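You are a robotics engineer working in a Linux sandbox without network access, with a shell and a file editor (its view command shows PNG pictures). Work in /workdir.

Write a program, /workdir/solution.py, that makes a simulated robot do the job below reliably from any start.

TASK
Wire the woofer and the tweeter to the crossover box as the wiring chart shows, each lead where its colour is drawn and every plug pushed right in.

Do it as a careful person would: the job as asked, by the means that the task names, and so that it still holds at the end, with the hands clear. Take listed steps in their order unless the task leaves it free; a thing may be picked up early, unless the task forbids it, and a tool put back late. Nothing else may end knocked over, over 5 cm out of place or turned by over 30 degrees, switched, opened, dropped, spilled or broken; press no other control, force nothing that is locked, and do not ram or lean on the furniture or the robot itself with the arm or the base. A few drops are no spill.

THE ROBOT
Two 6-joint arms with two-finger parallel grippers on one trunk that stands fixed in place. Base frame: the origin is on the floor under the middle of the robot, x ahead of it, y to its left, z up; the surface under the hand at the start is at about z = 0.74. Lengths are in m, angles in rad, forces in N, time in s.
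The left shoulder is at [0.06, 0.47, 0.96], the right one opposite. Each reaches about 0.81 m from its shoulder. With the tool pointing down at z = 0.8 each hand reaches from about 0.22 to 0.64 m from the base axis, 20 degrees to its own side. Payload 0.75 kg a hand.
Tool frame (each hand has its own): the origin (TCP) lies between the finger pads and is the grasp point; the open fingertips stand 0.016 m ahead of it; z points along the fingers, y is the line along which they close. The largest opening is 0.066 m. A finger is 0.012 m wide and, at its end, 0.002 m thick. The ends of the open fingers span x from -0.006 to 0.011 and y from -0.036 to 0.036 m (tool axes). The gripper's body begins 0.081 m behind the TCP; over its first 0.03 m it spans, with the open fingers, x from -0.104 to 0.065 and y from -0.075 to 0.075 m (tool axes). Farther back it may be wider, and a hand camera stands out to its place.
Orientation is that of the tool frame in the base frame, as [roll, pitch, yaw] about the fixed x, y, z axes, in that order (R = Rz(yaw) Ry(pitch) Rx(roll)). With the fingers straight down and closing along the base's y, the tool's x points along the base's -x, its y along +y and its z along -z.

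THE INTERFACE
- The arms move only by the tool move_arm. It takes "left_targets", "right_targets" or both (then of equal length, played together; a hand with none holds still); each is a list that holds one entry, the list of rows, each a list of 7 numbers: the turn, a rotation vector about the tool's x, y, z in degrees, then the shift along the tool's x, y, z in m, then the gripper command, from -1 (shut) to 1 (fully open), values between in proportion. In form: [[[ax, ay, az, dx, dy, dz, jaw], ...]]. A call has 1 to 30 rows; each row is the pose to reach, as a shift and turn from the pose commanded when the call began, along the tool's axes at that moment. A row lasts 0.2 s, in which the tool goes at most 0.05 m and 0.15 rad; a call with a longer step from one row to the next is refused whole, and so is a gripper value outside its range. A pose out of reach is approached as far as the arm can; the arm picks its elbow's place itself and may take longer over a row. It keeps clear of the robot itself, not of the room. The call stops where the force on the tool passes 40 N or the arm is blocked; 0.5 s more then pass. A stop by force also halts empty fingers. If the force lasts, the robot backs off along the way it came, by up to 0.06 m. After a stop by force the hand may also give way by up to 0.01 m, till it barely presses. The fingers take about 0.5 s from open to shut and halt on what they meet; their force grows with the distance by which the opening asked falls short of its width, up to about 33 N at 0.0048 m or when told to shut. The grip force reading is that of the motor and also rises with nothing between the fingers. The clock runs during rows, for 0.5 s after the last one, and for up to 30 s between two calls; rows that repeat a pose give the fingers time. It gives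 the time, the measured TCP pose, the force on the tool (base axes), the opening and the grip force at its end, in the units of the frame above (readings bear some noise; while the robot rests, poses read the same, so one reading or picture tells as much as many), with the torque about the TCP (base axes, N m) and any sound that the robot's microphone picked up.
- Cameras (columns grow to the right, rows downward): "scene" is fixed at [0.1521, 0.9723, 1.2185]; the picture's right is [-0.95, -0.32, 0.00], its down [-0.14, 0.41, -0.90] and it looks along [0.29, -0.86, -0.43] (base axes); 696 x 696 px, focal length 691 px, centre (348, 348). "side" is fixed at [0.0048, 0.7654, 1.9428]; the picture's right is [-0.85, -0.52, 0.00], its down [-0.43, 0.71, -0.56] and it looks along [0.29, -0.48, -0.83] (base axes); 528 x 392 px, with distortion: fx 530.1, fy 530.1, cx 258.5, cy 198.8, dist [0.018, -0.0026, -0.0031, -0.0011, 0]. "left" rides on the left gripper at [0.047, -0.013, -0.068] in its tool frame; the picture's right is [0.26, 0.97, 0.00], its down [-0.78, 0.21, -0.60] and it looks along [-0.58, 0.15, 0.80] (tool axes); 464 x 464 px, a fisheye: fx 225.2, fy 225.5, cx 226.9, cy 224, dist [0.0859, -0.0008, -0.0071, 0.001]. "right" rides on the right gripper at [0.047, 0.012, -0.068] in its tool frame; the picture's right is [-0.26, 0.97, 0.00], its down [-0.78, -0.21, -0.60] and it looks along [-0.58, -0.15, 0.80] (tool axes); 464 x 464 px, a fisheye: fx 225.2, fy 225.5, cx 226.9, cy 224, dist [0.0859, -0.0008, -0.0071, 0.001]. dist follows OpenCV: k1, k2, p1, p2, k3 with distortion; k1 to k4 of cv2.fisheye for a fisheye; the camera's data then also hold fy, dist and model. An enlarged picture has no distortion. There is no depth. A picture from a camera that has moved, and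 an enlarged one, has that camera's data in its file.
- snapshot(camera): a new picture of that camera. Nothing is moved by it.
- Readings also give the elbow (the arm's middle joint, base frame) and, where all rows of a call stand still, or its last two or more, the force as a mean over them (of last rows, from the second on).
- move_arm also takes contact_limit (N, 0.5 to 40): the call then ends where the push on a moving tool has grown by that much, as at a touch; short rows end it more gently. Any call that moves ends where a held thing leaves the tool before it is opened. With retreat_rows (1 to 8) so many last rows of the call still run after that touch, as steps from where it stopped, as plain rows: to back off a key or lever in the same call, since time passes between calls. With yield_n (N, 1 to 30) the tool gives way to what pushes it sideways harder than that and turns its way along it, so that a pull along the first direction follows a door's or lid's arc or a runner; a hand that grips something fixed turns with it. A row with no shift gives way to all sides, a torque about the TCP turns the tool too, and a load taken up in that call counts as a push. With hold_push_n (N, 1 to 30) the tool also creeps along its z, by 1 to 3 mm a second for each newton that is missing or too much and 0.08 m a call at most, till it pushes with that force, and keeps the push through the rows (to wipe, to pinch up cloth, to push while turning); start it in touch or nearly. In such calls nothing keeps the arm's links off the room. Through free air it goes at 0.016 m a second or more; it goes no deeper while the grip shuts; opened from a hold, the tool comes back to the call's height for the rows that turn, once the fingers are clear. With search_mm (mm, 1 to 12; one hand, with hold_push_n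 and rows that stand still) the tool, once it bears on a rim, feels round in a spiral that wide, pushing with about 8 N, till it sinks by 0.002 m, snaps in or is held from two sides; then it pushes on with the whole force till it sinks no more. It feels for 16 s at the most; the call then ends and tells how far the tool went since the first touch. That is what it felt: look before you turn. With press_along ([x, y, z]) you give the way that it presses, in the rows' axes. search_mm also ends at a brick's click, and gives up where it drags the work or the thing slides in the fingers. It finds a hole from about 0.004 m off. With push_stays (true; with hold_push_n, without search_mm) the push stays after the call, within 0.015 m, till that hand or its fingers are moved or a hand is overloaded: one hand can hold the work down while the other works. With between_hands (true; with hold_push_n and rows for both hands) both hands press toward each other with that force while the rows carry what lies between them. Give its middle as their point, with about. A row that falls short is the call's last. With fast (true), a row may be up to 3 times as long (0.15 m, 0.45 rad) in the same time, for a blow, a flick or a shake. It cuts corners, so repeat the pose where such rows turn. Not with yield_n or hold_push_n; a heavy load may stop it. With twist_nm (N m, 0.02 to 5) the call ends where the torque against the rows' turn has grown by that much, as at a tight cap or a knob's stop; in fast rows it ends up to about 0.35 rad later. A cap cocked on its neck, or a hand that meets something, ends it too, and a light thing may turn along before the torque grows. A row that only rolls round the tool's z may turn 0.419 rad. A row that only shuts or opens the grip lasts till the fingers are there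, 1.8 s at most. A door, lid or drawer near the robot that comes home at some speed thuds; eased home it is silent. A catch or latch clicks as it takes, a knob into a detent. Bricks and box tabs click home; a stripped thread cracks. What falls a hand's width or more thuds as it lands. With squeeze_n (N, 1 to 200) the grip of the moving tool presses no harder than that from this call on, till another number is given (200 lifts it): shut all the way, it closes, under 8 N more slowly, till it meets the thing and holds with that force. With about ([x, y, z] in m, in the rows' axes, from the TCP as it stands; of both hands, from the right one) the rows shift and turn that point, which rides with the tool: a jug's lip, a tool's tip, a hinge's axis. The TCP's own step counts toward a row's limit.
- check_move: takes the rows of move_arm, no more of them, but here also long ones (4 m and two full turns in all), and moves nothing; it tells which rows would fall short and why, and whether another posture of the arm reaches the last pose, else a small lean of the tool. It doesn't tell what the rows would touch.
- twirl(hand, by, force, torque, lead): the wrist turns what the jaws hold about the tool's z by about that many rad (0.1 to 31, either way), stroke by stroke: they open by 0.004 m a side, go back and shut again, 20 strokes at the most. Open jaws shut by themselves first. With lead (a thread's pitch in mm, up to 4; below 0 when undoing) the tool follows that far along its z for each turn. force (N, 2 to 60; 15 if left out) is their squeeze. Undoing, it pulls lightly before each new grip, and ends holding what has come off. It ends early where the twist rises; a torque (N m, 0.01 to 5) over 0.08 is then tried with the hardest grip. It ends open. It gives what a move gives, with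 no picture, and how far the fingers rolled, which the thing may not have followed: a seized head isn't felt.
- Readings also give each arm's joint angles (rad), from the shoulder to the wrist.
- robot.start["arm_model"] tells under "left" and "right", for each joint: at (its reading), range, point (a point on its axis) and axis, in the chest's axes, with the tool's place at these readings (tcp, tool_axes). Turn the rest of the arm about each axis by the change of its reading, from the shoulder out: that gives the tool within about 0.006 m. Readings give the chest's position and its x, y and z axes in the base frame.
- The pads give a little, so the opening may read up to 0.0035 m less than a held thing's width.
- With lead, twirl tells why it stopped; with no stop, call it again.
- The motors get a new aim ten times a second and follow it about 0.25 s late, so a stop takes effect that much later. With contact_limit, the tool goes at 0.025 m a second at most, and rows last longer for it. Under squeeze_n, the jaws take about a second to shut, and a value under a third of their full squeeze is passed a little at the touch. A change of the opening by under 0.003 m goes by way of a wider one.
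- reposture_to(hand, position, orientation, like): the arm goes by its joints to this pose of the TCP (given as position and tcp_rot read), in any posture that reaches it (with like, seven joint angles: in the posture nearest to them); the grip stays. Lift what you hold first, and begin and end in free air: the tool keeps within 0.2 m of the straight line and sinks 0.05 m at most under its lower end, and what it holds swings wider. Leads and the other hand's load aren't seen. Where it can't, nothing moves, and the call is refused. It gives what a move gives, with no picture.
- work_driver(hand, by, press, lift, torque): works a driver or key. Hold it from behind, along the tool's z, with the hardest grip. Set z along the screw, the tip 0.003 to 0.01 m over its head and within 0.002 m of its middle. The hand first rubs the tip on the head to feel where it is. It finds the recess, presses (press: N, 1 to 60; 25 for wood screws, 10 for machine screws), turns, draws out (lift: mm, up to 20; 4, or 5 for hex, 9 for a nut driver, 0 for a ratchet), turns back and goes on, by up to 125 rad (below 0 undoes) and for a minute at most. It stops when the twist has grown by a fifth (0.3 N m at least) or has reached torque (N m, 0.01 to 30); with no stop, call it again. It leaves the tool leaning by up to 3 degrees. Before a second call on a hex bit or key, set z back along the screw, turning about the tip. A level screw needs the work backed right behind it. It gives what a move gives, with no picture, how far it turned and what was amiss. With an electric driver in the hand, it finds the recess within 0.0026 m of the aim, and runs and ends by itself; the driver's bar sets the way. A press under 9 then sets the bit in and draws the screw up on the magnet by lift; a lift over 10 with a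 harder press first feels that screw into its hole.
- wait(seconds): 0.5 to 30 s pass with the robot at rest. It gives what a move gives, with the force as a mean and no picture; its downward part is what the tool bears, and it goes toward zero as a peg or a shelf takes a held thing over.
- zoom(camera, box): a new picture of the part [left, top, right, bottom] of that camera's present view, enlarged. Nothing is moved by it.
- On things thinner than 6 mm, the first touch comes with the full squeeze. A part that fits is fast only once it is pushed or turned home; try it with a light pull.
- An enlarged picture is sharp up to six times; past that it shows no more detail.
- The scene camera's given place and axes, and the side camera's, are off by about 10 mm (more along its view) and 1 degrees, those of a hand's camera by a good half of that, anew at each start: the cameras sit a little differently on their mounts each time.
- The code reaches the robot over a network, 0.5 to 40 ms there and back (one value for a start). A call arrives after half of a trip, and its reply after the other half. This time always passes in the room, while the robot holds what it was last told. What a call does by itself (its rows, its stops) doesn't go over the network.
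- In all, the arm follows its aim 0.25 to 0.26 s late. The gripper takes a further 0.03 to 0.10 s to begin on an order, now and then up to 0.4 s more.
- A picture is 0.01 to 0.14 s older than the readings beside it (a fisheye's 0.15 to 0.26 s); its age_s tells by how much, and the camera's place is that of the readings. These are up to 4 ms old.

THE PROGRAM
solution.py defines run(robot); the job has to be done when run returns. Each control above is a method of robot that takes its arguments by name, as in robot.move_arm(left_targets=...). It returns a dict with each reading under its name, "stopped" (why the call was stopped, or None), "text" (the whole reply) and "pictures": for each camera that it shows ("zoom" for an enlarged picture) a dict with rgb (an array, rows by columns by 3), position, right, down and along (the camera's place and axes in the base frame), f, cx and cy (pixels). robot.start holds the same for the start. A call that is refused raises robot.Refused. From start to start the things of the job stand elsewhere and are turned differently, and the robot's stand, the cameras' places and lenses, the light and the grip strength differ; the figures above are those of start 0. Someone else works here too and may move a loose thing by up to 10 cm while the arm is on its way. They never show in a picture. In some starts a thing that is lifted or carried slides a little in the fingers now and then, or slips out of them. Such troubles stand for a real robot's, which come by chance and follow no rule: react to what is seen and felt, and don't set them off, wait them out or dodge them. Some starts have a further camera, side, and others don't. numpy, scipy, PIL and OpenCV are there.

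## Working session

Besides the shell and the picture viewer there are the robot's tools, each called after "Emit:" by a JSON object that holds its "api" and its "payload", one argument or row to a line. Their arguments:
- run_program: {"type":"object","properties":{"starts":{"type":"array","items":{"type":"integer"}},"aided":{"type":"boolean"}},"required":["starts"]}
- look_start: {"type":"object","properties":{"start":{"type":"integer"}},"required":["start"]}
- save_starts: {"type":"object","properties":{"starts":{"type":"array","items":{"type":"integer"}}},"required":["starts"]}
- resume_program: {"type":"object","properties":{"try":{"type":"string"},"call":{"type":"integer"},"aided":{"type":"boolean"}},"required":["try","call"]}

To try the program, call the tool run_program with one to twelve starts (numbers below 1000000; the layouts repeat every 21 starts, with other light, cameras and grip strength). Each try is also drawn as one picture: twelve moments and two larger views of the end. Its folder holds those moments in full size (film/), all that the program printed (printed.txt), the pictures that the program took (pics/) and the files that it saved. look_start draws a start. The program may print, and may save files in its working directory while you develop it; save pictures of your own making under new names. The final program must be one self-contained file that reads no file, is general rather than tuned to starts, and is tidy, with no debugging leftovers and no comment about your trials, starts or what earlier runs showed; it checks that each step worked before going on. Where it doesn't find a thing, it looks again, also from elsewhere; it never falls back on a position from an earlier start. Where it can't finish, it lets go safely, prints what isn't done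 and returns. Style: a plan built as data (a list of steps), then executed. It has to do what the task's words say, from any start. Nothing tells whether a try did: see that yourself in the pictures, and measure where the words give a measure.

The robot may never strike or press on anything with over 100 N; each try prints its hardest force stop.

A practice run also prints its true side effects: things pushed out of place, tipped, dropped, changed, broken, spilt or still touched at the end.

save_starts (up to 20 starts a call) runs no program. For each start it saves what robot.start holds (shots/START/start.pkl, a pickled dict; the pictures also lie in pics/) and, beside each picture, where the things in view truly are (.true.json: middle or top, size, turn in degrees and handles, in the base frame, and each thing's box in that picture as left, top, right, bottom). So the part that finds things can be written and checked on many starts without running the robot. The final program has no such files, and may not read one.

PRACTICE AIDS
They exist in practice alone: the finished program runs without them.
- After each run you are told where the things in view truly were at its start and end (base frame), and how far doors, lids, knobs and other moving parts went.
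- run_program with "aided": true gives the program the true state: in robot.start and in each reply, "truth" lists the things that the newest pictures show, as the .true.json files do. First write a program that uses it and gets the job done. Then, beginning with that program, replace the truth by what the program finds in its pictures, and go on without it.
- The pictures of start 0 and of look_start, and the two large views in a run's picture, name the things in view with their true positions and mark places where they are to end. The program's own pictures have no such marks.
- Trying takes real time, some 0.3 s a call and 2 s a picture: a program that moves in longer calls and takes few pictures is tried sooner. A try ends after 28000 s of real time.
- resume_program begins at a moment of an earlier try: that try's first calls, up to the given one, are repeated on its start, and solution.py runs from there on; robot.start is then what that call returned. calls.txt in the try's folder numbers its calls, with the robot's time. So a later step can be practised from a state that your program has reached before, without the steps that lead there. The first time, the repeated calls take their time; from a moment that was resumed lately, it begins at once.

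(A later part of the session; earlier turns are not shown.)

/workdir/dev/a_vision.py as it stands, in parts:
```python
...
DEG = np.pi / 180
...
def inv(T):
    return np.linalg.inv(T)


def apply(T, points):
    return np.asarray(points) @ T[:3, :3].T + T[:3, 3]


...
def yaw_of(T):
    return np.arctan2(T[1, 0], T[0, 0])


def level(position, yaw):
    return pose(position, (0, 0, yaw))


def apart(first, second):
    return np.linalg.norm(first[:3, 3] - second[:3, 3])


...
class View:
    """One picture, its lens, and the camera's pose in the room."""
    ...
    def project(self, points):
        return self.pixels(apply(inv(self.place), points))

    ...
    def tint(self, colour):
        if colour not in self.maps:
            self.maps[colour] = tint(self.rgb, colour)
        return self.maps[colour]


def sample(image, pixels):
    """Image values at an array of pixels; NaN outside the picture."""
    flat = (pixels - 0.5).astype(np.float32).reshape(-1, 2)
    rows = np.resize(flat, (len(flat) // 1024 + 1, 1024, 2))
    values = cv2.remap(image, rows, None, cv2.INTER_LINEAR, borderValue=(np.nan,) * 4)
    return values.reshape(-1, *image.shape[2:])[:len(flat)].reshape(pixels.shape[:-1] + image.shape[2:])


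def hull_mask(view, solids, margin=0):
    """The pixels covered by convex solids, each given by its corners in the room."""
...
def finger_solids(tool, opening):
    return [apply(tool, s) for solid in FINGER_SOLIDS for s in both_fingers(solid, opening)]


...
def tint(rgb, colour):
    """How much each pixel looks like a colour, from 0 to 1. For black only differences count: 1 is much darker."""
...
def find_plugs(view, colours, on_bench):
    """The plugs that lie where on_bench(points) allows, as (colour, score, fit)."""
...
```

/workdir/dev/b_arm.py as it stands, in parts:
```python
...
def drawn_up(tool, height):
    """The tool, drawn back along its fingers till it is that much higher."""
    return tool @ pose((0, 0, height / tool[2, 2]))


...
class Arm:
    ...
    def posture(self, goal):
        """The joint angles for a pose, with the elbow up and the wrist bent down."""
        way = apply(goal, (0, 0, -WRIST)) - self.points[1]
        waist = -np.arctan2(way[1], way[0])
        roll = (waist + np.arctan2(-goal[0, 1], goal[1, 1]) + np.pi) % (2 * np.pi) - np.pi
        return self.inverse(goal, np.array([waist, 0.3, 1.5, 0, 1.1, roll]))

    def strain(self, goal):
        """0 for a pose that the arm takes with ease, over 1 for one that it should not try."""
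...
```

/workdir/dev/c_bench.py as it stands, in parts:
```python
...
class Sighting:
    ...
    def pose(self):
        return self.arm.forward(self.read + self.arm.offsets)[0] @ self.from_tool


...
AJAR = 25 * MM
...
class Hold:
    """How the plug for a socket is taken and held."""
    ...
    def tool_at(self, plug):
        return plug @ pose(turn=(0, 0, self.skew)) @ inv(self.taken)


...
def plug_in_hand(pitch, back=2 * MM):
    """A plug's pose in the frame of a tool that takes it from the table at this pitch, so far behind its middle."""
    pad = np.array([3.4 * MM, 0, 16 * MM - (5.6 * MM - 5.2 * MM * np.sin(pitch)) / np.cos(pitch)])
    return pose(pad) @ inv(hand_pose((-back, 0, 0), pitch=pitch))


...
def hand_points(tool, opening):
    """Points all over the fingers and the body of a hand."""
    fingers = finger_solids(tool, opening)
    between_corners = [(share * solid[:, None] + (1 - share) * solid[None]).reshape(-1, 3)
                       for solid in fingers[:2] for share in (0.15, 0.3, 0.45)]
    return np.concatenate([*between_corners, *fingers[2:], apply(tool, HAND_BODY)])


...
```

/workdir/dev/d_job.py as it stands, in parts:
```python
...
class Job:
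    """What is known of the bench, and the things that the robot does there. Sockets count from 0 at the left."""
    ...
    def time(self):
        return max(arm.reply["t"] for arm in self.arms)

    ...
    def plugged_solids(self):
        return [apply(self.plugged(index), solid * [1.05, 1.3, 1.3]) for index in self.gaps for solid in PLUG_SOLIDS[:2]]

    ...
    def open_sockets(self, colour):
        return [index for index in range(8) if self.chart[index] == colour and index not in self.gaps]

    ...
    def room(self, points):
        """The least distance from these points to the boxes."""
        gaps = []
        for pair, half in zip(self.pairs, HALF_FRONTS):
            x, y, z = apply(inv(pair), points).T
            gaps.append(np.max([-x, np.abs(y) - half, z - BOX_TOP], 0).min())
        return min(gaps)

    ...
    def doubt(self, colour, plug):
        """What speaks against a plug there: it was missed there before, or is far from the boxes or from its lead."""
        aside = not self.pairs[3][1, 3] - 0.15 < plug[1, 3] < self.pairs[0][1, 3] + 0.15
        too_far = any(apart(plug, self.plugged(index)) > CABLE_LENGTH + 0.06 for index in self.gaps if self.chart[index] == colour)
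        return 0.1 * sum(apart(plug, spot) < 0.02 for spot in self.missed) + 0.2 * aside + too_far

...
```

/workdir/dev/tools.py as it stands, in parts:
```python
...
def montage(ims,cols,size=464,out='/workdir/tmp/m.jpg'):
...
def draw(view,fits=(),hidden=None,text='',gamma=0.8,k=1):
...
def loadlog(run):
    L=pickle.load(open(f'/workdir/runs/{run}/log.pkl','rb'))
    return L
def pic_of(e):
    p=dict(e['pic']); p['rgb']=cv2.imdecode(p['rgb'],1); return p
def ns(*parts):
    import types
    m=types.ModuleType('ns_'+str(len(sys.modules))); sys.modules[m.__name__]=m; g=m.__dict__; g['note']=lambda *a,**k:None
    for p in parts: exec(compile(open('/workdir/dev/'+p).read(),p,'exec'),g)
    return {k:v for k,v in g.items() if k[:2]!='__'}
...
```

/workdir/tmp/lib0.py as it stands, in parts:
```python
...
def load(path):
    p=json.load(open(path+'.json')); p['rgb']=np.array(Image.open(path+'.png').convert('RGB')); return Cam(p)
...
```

View /workdir/runs/018_start49/film.png

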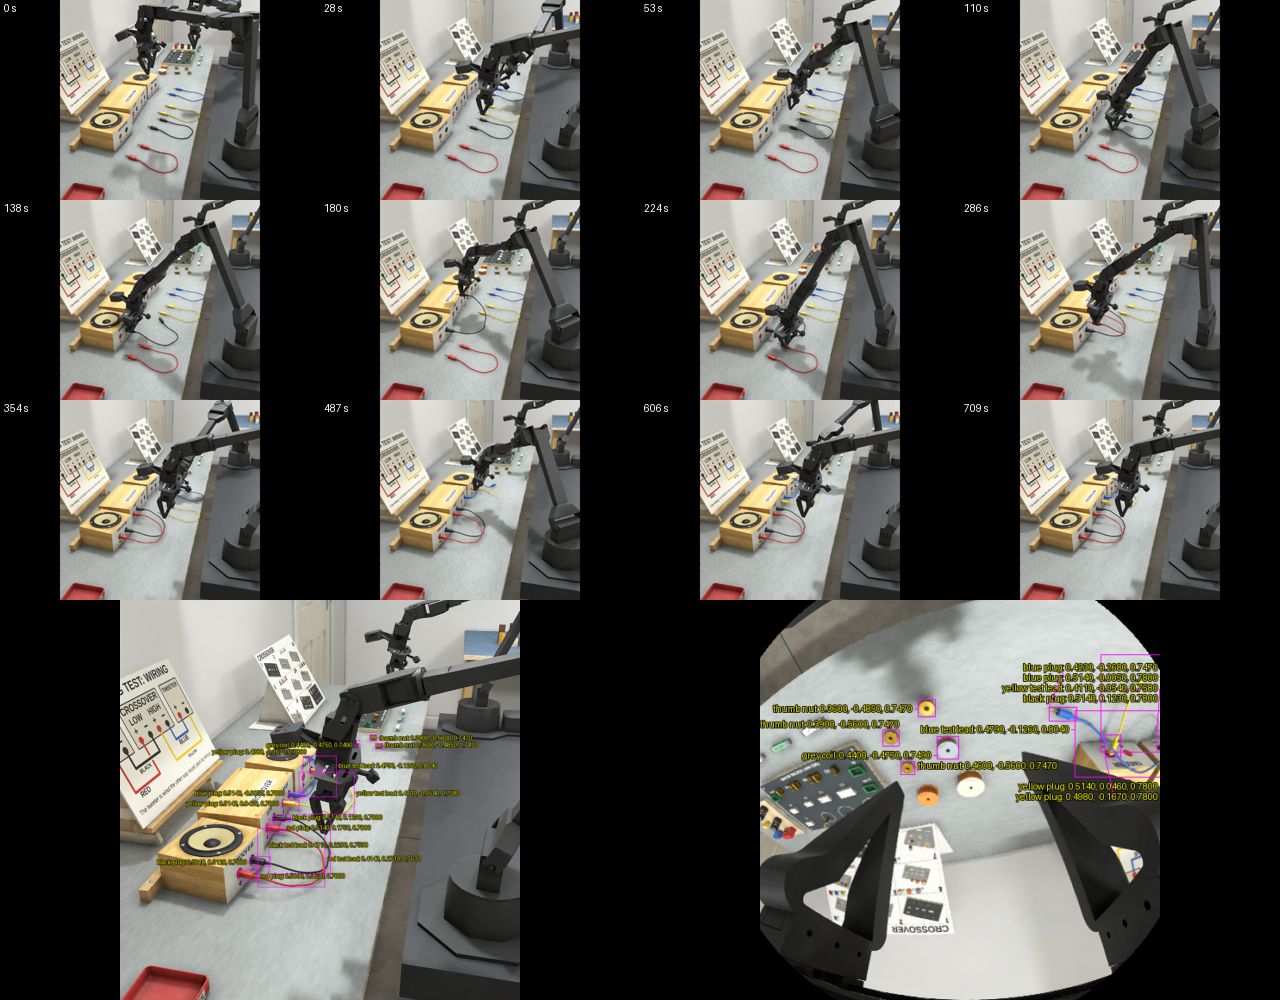

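```bash
cd /workdir/dev; cat > t27.py <<'EOF'
from tools import *
from types import SimpleNamespace as S
g=ns('a_vision.py','b_arm.py','c_bench.py','d_job.py'); globals().update(g)
L=loadlog('018_start49')
job=Job(S(start=pickle.load(open('/workdir/shots/0/start.pkl','rb')))); job.chart=('red','black','red','black','yellow','blue','blue','yellow')
for e in L:
    if e['kind']=='pairs': job.pairs=e['pairs']
    if e['kind']=='hold': p=e['at']
job.gaps={i:0 for i in range(8) if i!=6}
for arm in job.arms:
    for pitch in (3,16,26,37):
        for skew in (0,-24,24):
            h=Hold(0,arm,6,plug_in_hand(pitch*DEG),skew=skew*DEG); tool=h.tool_at(p)
            print(arm.side,pitch,skew,round(job.room(hand_points(tool,AJAR)),3),[round(arm.strain(drawn_up(tool,z)),2) for z in (0,.08)],arm.posture(tool))
EOF
python3 t27.py; python3 tl.py 018_start59 30 104 full | grep -v "run\|push" | cut -c1-260; python3 show.py 018_start59 36:96 5 320
```

```text
left 3 0 0.024 [np.float64(141.29), np.float64(142.46)] [ 1.1   1.51 -0.1   0.03  1.68 -0.94]
left 3 -24 0.02 [np.float64(145.18), np.float64(148.07)] [ 1.1   1.51 -0.1   0.04  1.7  -1.36]
left 3 24 0.022 [np.float64(138.48), np.float64(138.43)] [ 1.11  1.51 -0.1   0.02  1.67 -0.52]
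left 16 0 0.018 [np.float64(114.22), np.float64(105.59)] [ 1.05  1.52 -0.09  0.17  1.55 -0.97]
left 16 -24 0.006 [np.float64(136.23), np.float64(136.05)] [ 1.04  1.52 -0.1   0.2   1.66 -1.39]
left 16 24 0.002 [np.float64(99.08), np.float64(85.2)] [ 1.08  1.51 -0.07  0.11  1.46 -0.54]
left 26 0 0.015 [np.float64(97.4), np.float64(82.65)] [ 1.02  1.53 -0.07  0.29  1.44 -1.  ]
left 26 -24 -0.003 [np.float64(131.77), np.float64(130.22)] [ 1.    1.53 -0.1   0.33  1.63 -1.42]
left 26 24 0.001 [np.float64(74.82), np.float64(53.26)] [ 1.05  1.52 -0.05  0.19  1.29 -0.56]
left 37 0 0.008 [np.float64(83.18), np.float64(62.48)] [ 0.97  1.55 -0.06  0.44  1.33 -1.05]
left 37 -24 -0.01 [np.float64(129.44), np.float64(127.51)] [ 0.95  1.55 -0.1   0.48  1.61 -1.45]
left 37 24 0.002 [np.float64(54.46), np.float64(27.04)] [ 1.02  1.53 -0.01  0.29  1.09 -0.61]
right 3 0 0.024 [np.float64(237.57), np.float64(240.32)] [ 0.52  0.6   1.78 -0.04  0.8  -3.7 ]
right 3 -24 0.02 [np.float64(57.74), np.float64(58.15)] [ 0.51  0.6   1.78 -0.01  0.81 -3.3 ]
right 3 24 0.022 [np.float64(544.45), np.float64(551.08)] [ 0.52  0.59  1.8  -0.06  0.78 -4.09]
right 16 0 0.018 [np.float64(171.11), np.float64(179.35)] [ 0.57  0.71  1.59 -0.16  1.09 -3.58]
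right 16 -24 0.006 [np.float64(48.02), np.float64(49.34)] [ 0.53  0.73  1.54 -0.05  1.14 -3.27]
right 16 24 0.002 [np.float64(368.46), np.float64(388.8)] [ 0.61  0.67  1.66 -0.26  1.   -3.88]
right 26 0 0.015 [np.float64(149.27), np.float64(162.18)] [ 0.61  0.81  1.42 -0.21  1.32 -3.54]
right 26 -24 -0.003 [np.float64(45.05), np.float64(47.41)] [ 0.54  0.85  1.35 -0.06  1.39 -3.26]
right 26 24 0.001 [np.float64(300.54), np.float64(327.44)] [ 0.67  0.75  1.55 -0.36  1.18 -3.79]
right 37 0 0.008 [np.float64(140.66), np.float64(170.63)] [ 0.64  0.95  1.21 -0.27  1.57 -3.52]
right 37 -24 -0.01 [np.float64(44.47), np.float64(53.48)] [ 0.55  1.    1.11 -0.08  1.67 -3.26]
right 37 24 0.002 [np.float64(261.15), np.float64(302.47)] [ 0.72  0.86  1.41 -0.45  1.38 -3.73]
32 t=55 the chart
34 t=61 the leads
    36 plugs [('red', np.float64(0.8), array([364., 305.]), 29), ('red', np.float64(0.81), array([400., 234.]), 27), ('black', np.float64(0.62), array([468.,  96.]), -167), ('black', np.float64(0.52), array([439., 170.]), -166)]
    38 plugs [('red', np.float64(0.75), array([362., 307.]), 27), ('red', np.float64(0.78), array([398., 235.]), 27), ('black', np.float64(0.77), array([445., 173.]), 13), ('yellow', np.float64(0.68), array([418.,  -4.]), 3)]
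    40 plugs [('red', np.float64(0.68), array([363., 308.]), 24), ('red', np.float64(0.66), array([397., 235.]), 28), ('black', np.float64(0.78), array([444., 171.]), 16), ('black', np.float64(0.7), array([466.,  94.]), 16), ('yellow', np.float64(0.73), array(
    43 plugs [('red', np.float64(0.68), array([396., 242.]), 28), ('black', np.float64(0.8), array([443., 176.]), 17), ('yellow', np.float64(0.73), array([418.,  -3.]), 4), ('yellow', np.float64(0.73), array([424., -83.]), 5), ('blue', np.float64(0.71), array(
43 t=103 the red plug in woofer +
    46 plugs [('red', np.float64(0.87), array([363., 307.]), 27), ('red', np.float64(0.87), array([401., 236.]), 27), ('black', np.float64(0.57), array([444., 176.]), -164)]
    46 hold left cost 0.10 lean -0 pitch 16 skew 0 op 25 at [363. 307.] 27
    50 follow  red 0.95 [-0.9 -0.4  1.2 -0.7  1.5  0.1]
    53 follow  red 0.96 [ 0.7 -0.6  0.2  0.8 -0.1  0.1]
    56 hold  red 1.00 [-0.2  0.1 -0.3 -0.2 -0.8  0.8]
    59 pair 0  0.96 [-0.3 -0.5  1.1  0.  -0.4  0.1]
    61 hold  red 1.00 [-0.3  0.   0.2  0.4 -0.   0.7]
    88 pair 0  0.93 [-0.  -0.1  0.3 -0.1 -0.1 -0.1]
    88 gap 0  0.95 [-0.2  0.1  0.  -2.3  0.1 -0.4]
88 t=170 the black plug in LOW -
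    90 plugs [('red', np.float64(0.84), array([406., 239.]), -14), ('black', np.float64(0.73), array([444., 170.]), 16), ('black', np.float64(0.52), array([528., -50.]), -88), ('black', np.float64(0.49), array([526.,  11.]), -89), ('black', np.float64(0.51), a
    92 plugs [('black', np.float64(0.49), array([527., -56.]), -89), ('black', np.float64(0.46), array([526.,   5.]), -88), ('yellow', np.float64(0.67), array([426., -84.]), 5)]
    92 hold left cost 95.87 lean 0 pitch 37 skew 24 op 25 at [527. -56.] -89
    92 TROUBLE the black plug in LOW -: no hand can take the black plug as it lies
94 t=192 the black plug in LOW -
    96 plugs [('black', np.float64(0.47), array([527., -44.]), -88), ('black', np.float64(0.4), array([526.,  -8.]), 89), ('yellow', np.float64(0.69), array([426., -84.]), 4)]
    96 hold left cost 96.57 lean 0 pitch 37 skew 24 op 25 at [527. -44.] -88
    96 TROUBLE the black plug in LOW -: no hand can take the black plug as it lies
98 t=199 the black plug in LOW -
    100 plugs [('black', np.float64(0.48), array([527., -59.]), -88), ('yellow', np.float64(0.66), array([426., -84.]), 4)]
    100 hold left cost 101.02 lean 0 pitch 37 skew 24 op 25 at [527. -59.] -88
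    100 TROUBLE the black plug in LOW -: no hand can take the black plug as it lies
102 t=207 the black plug in LOW -
    104 plugs [('black', np.float64(0.47), array([527., -42.]), -88), ('yellow', np.float64(0.67), array([426., -84.]), 4)]
    104 hold left cost 90.72 lean 0 pitch 37 skew 24 op 25 at [527. -42.] -88
    104 TROUBLE the black plug in LOW -: no hand can take the black plug as it lies
t 823.1
14 pictures
```

View /workdir/tmp/m.jpg

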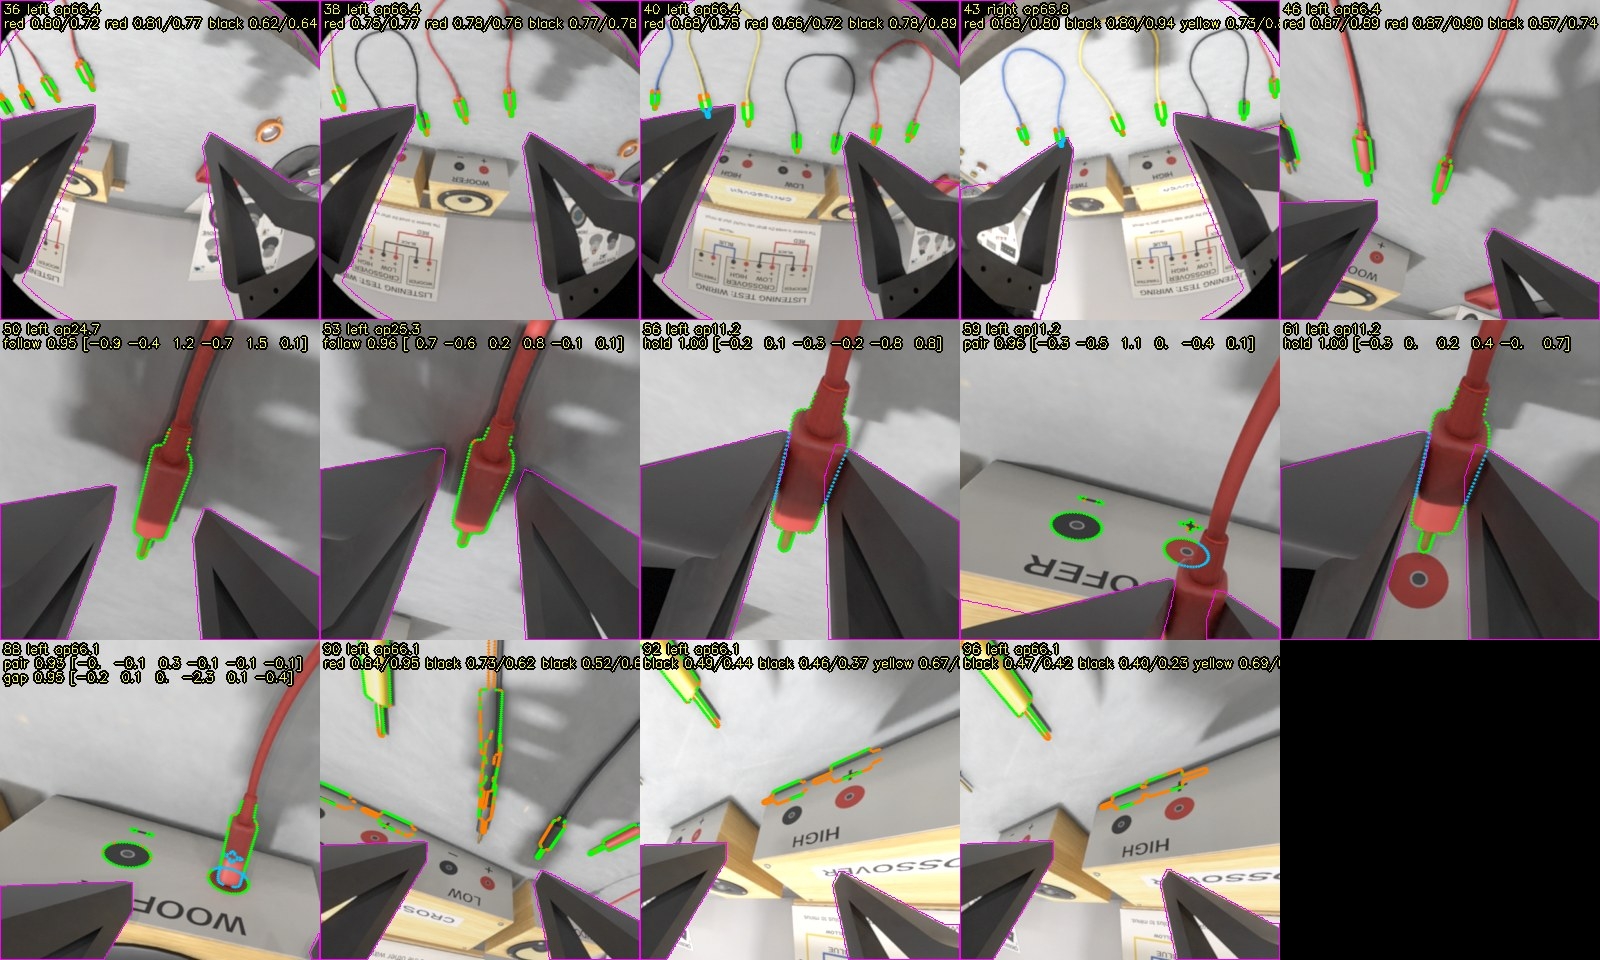

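```bash
cd /workdir/dev; cat > t28.py <<'EOF'
from tools import *
from types import SimpleNamespace as S
g=ns('a_vision.py','b_arm.py','c_bench.py','d_job.py'); globals().update(g)
L=loadlog(sys.argv[1]); call=int(sys.argv[2]); colour=sys.argv[3]
job=Job(S(start=pickle.load(open('/workdir/shots/0/start.pkl','rb'))))
for e in L:
    if e['kind']=='pairs': job.pairs=e['pairs']
    if e['kind']=='look' and e['call']==call: lk=e
v=View(pic_of(lk),lk['tool']@lk['mount']); v.hidden+=hull_mask(v,finger_solids(lk['tool'],lk['opening']),1)
found=find_plugs(v,[colour],job.on_bench)
for c,s,f in found: print(c,round(s,2),round(f.share,2),f.pose[:3,3]*1000,round(yaw_of(f.pose)/DEG))
print([(t['centre'],t['yaw']+90) for t in lk['truth'] if t['name']==colour+' plug'])
montage([draw(v,k=1.5),draw(v,[f for _,_,f in found],k=1.5),np.clip(v.tint(colour)*(70 if colour=='black' else 255),0,255)],3,620)
EOF
python3 t28.py 018_start59 90 black
```

```text
black 0.73 0.62 [444.17 170.02 746.66] 16
black 0.52 0.63 [527.73 -49.96 745.92] -88
black 0.49 0.45 [526.15  11.26 746.28] -89
black 0.51 0.3 [451.85  89.13 745.91] 22
black 0.46 0.37 [406.57  66.86 746.12] -151
black 0.44 0.33 [427.23  78.46 745.77] 18
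[([0.452, 0.166, 0.746], 14.0), ([0.472, 0.089, 0.746], 14.0)]
```

View /workdir/tmp/m.jpg

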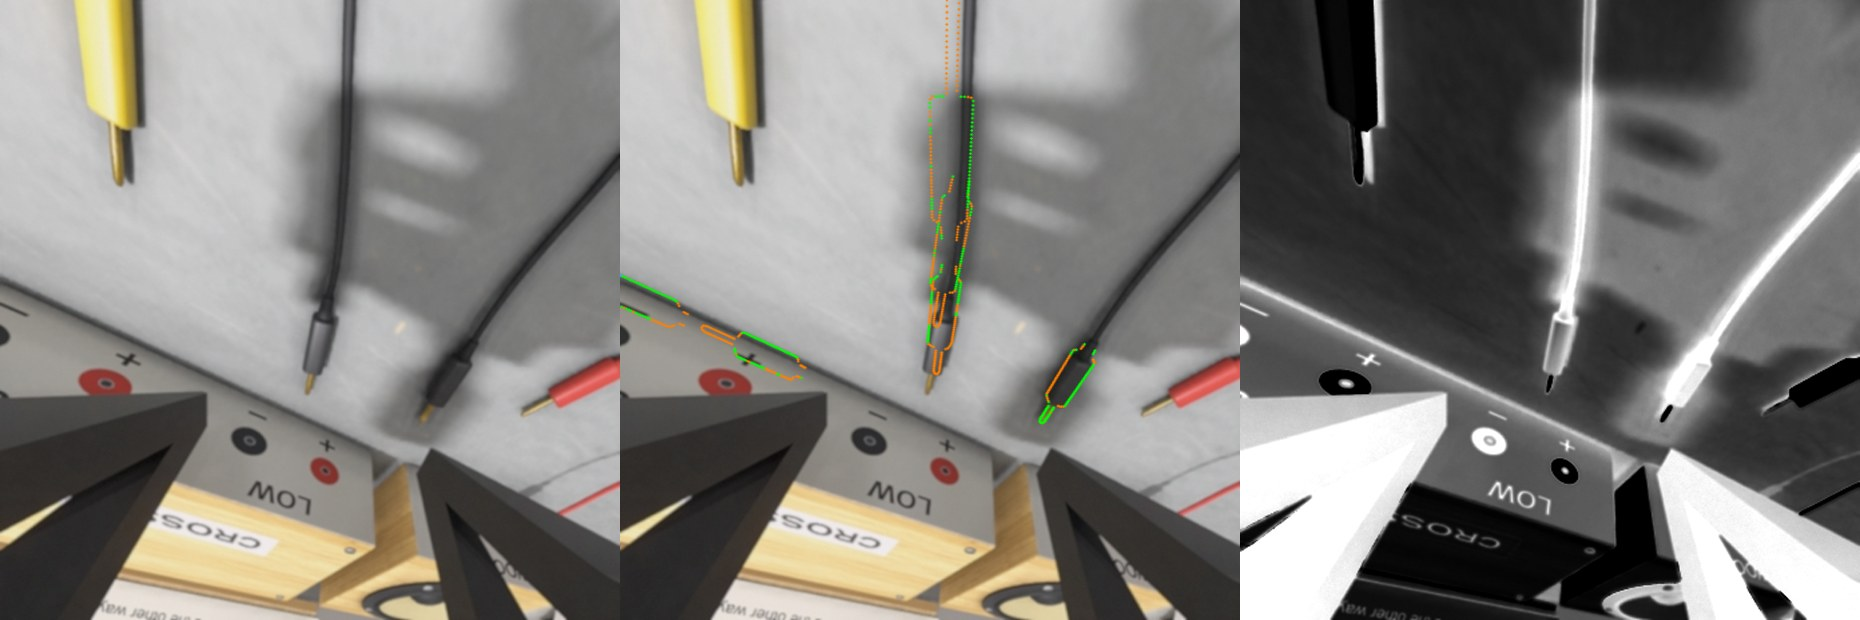

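```bash
cd /workdir/dev; cat > t29.py <<'EOF'
"""detection of loose plugs on logged views: t29.py GLOB colours"""
from tools import *
from types import SimpleNamespace as S
from multiprocessing import Pool
import time
cv2.setNumThreads(1)
g=ns(os.environ.get('VIS','a_vision.py'),'b_arm.py','c_bench.py','d_job.py'); globals().update(g)
colours=sys.argv[2].split(',')
def one(name):
    L=loadlog(name); out=[]
    job=Job(S(start=pickle.load(open('/workdir/shots/0/start.pkl','rb')))); job.chart=('red','black','red','black','yellow','blue','blue','yellow')
    for e in L:
        if e['kind']=='pairs': job.pairs=e['pairs']
        if e['kind']=='look': lk=e
        if e['kind']=='fit' and e['what']=='pair' and e['share']>.6: job.pairs[e['index']//2]=e['pose']
        if e['kind']=='fit' and e['what']=='gap' and e['share']>.55: job.gaps[e['index']]=0
        if e['kind']=='plugs':
            cs=[c for c in colours if job.open_sockets(c)]
            if not cs: continue
            v=View(pic_of(lk),lk['tool']@lk['mount']); v.hidden+=hull_mask(v,finger_solids(lk['tool'],lk['opening']),1); v.hidden+=hull_mask(v,job.plugged_solids(),1)
            t=time.time(); found=find_plugs(v,cs,job.on_bench); t=time.time()-t
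            for c in cs:
                T=[level(t_['centre'],(t_['yaw']+90)*DEG) for t_ in lk['truth'] if t_['name']==c+' plug' and t_['centre'][2]<0.756]
                F=[(s,f.pose) for cc,s,f in found if cc==c]
                for p in T:
                    px=v.project(apply(p,[[-.02,0,0],[0,0,0],[.03,0,0]])); d=np.linalg.norm(p[:3,3]-v.place[:3,3])
                    if np.all(sample(v.hidden,px)<.5) and d<0.26:
                        m=[s for s,q in F if apart(p,q)<0.017 and (abs(yaw_of(inv(p)@q))<.5 or abs(abs(yaw_of(inv(p)@q))-np.pi)<.5 and 0)]
                        out.append(('true',name,lk['call'],c,max(m,default=0),v.fisheye is None,t))
                for s,q in F:
                    if all(apart(p,q)>0.025 for p in T): out.append(('false',name,lk['call'],c,s,v.fisheye is None,job.doubt(c,q),q[:2,3].round(3)))
    return out
if __name__=='__main__':
    names=[os.path.basename(r) for r in sorted(glob.glob('/workdir/runs/'+sys.argv[1]+'_*'))]
    R=sum(Pool(2).map(one,names,1),[])
    for c in colours:
        for z in (True,False):
            T=np.array([r[4] for r in R if r[0]=='true' and r[3]==c and r[5]==z]); F=np.array([r[4]-r[6] for r in R if r[0]=='false' and r[3]==c and r[5]==z]+[0])
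            print(c,'zoom' if z else 'wide','true',len(T),np.percentile(T,[1,5,10,25,50]),'under .58:',(T<.58).sum(),'| false over .45/.5/.58:',(F>.45).sum(),(F>.5).sum(),(F>.58).sum(),round(F.max(),2))
    print('time',np.mean([r[6] for r in R if r[0]=='true']))
    print([(r[1][4:],r[2],r[3],round(r[4],2)) for r in R if r[0]=='true' and r[4]<.58 and r[5]])
    print([(r[1][4:],r[2],r[3],round(float(r[4]-r[6]),2),r[7].tolist()) for r in R if r[0]=='false' and r[4]-r[6]>.55])
EOF
export OMP_NUM_THREADS=1 OPENBLAS_NUM_THREADS=1; time python3 t29.py '01[78]' black | sed 's/np.float64//g'
```

```text
black zoom true 98 [0.   0.62 0.67 0.74 0.84] under .58: 3 | false over .45/.5/.58: 75 22 0 0.58
black wide true 7 [0.05 0.24 0.47 0.82 0.86] under .58: 1 | false over .45/.5/.58: 9 2 1 0.6
time 2.8372457436152865
[('start59', 90, 'black', 0), ('start59', 149, 'black', 0), ('start59', 188, 'black', 0)]
[('start38', 86, 'black', 0.58, [0.526, -0.048]), ('start58', 192, 'black', 0.56, [0.503, -0.053]), ('start48', 131, 'black', 0.55, [0.557, 0.407]), ('start54', 49, 'black', 0.56, [0.45, -0.032]), ('start55', 118, 'black', 0.56, [0.406, 0.069]), ('start55', 135, 'black', 0.57, [0.427, 0.064]), ('start56', 38, 'black', 0.6, [0.28, 0.368])]
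real	4m56.205s
user	9m17.377s
sys	0m2.394s
```

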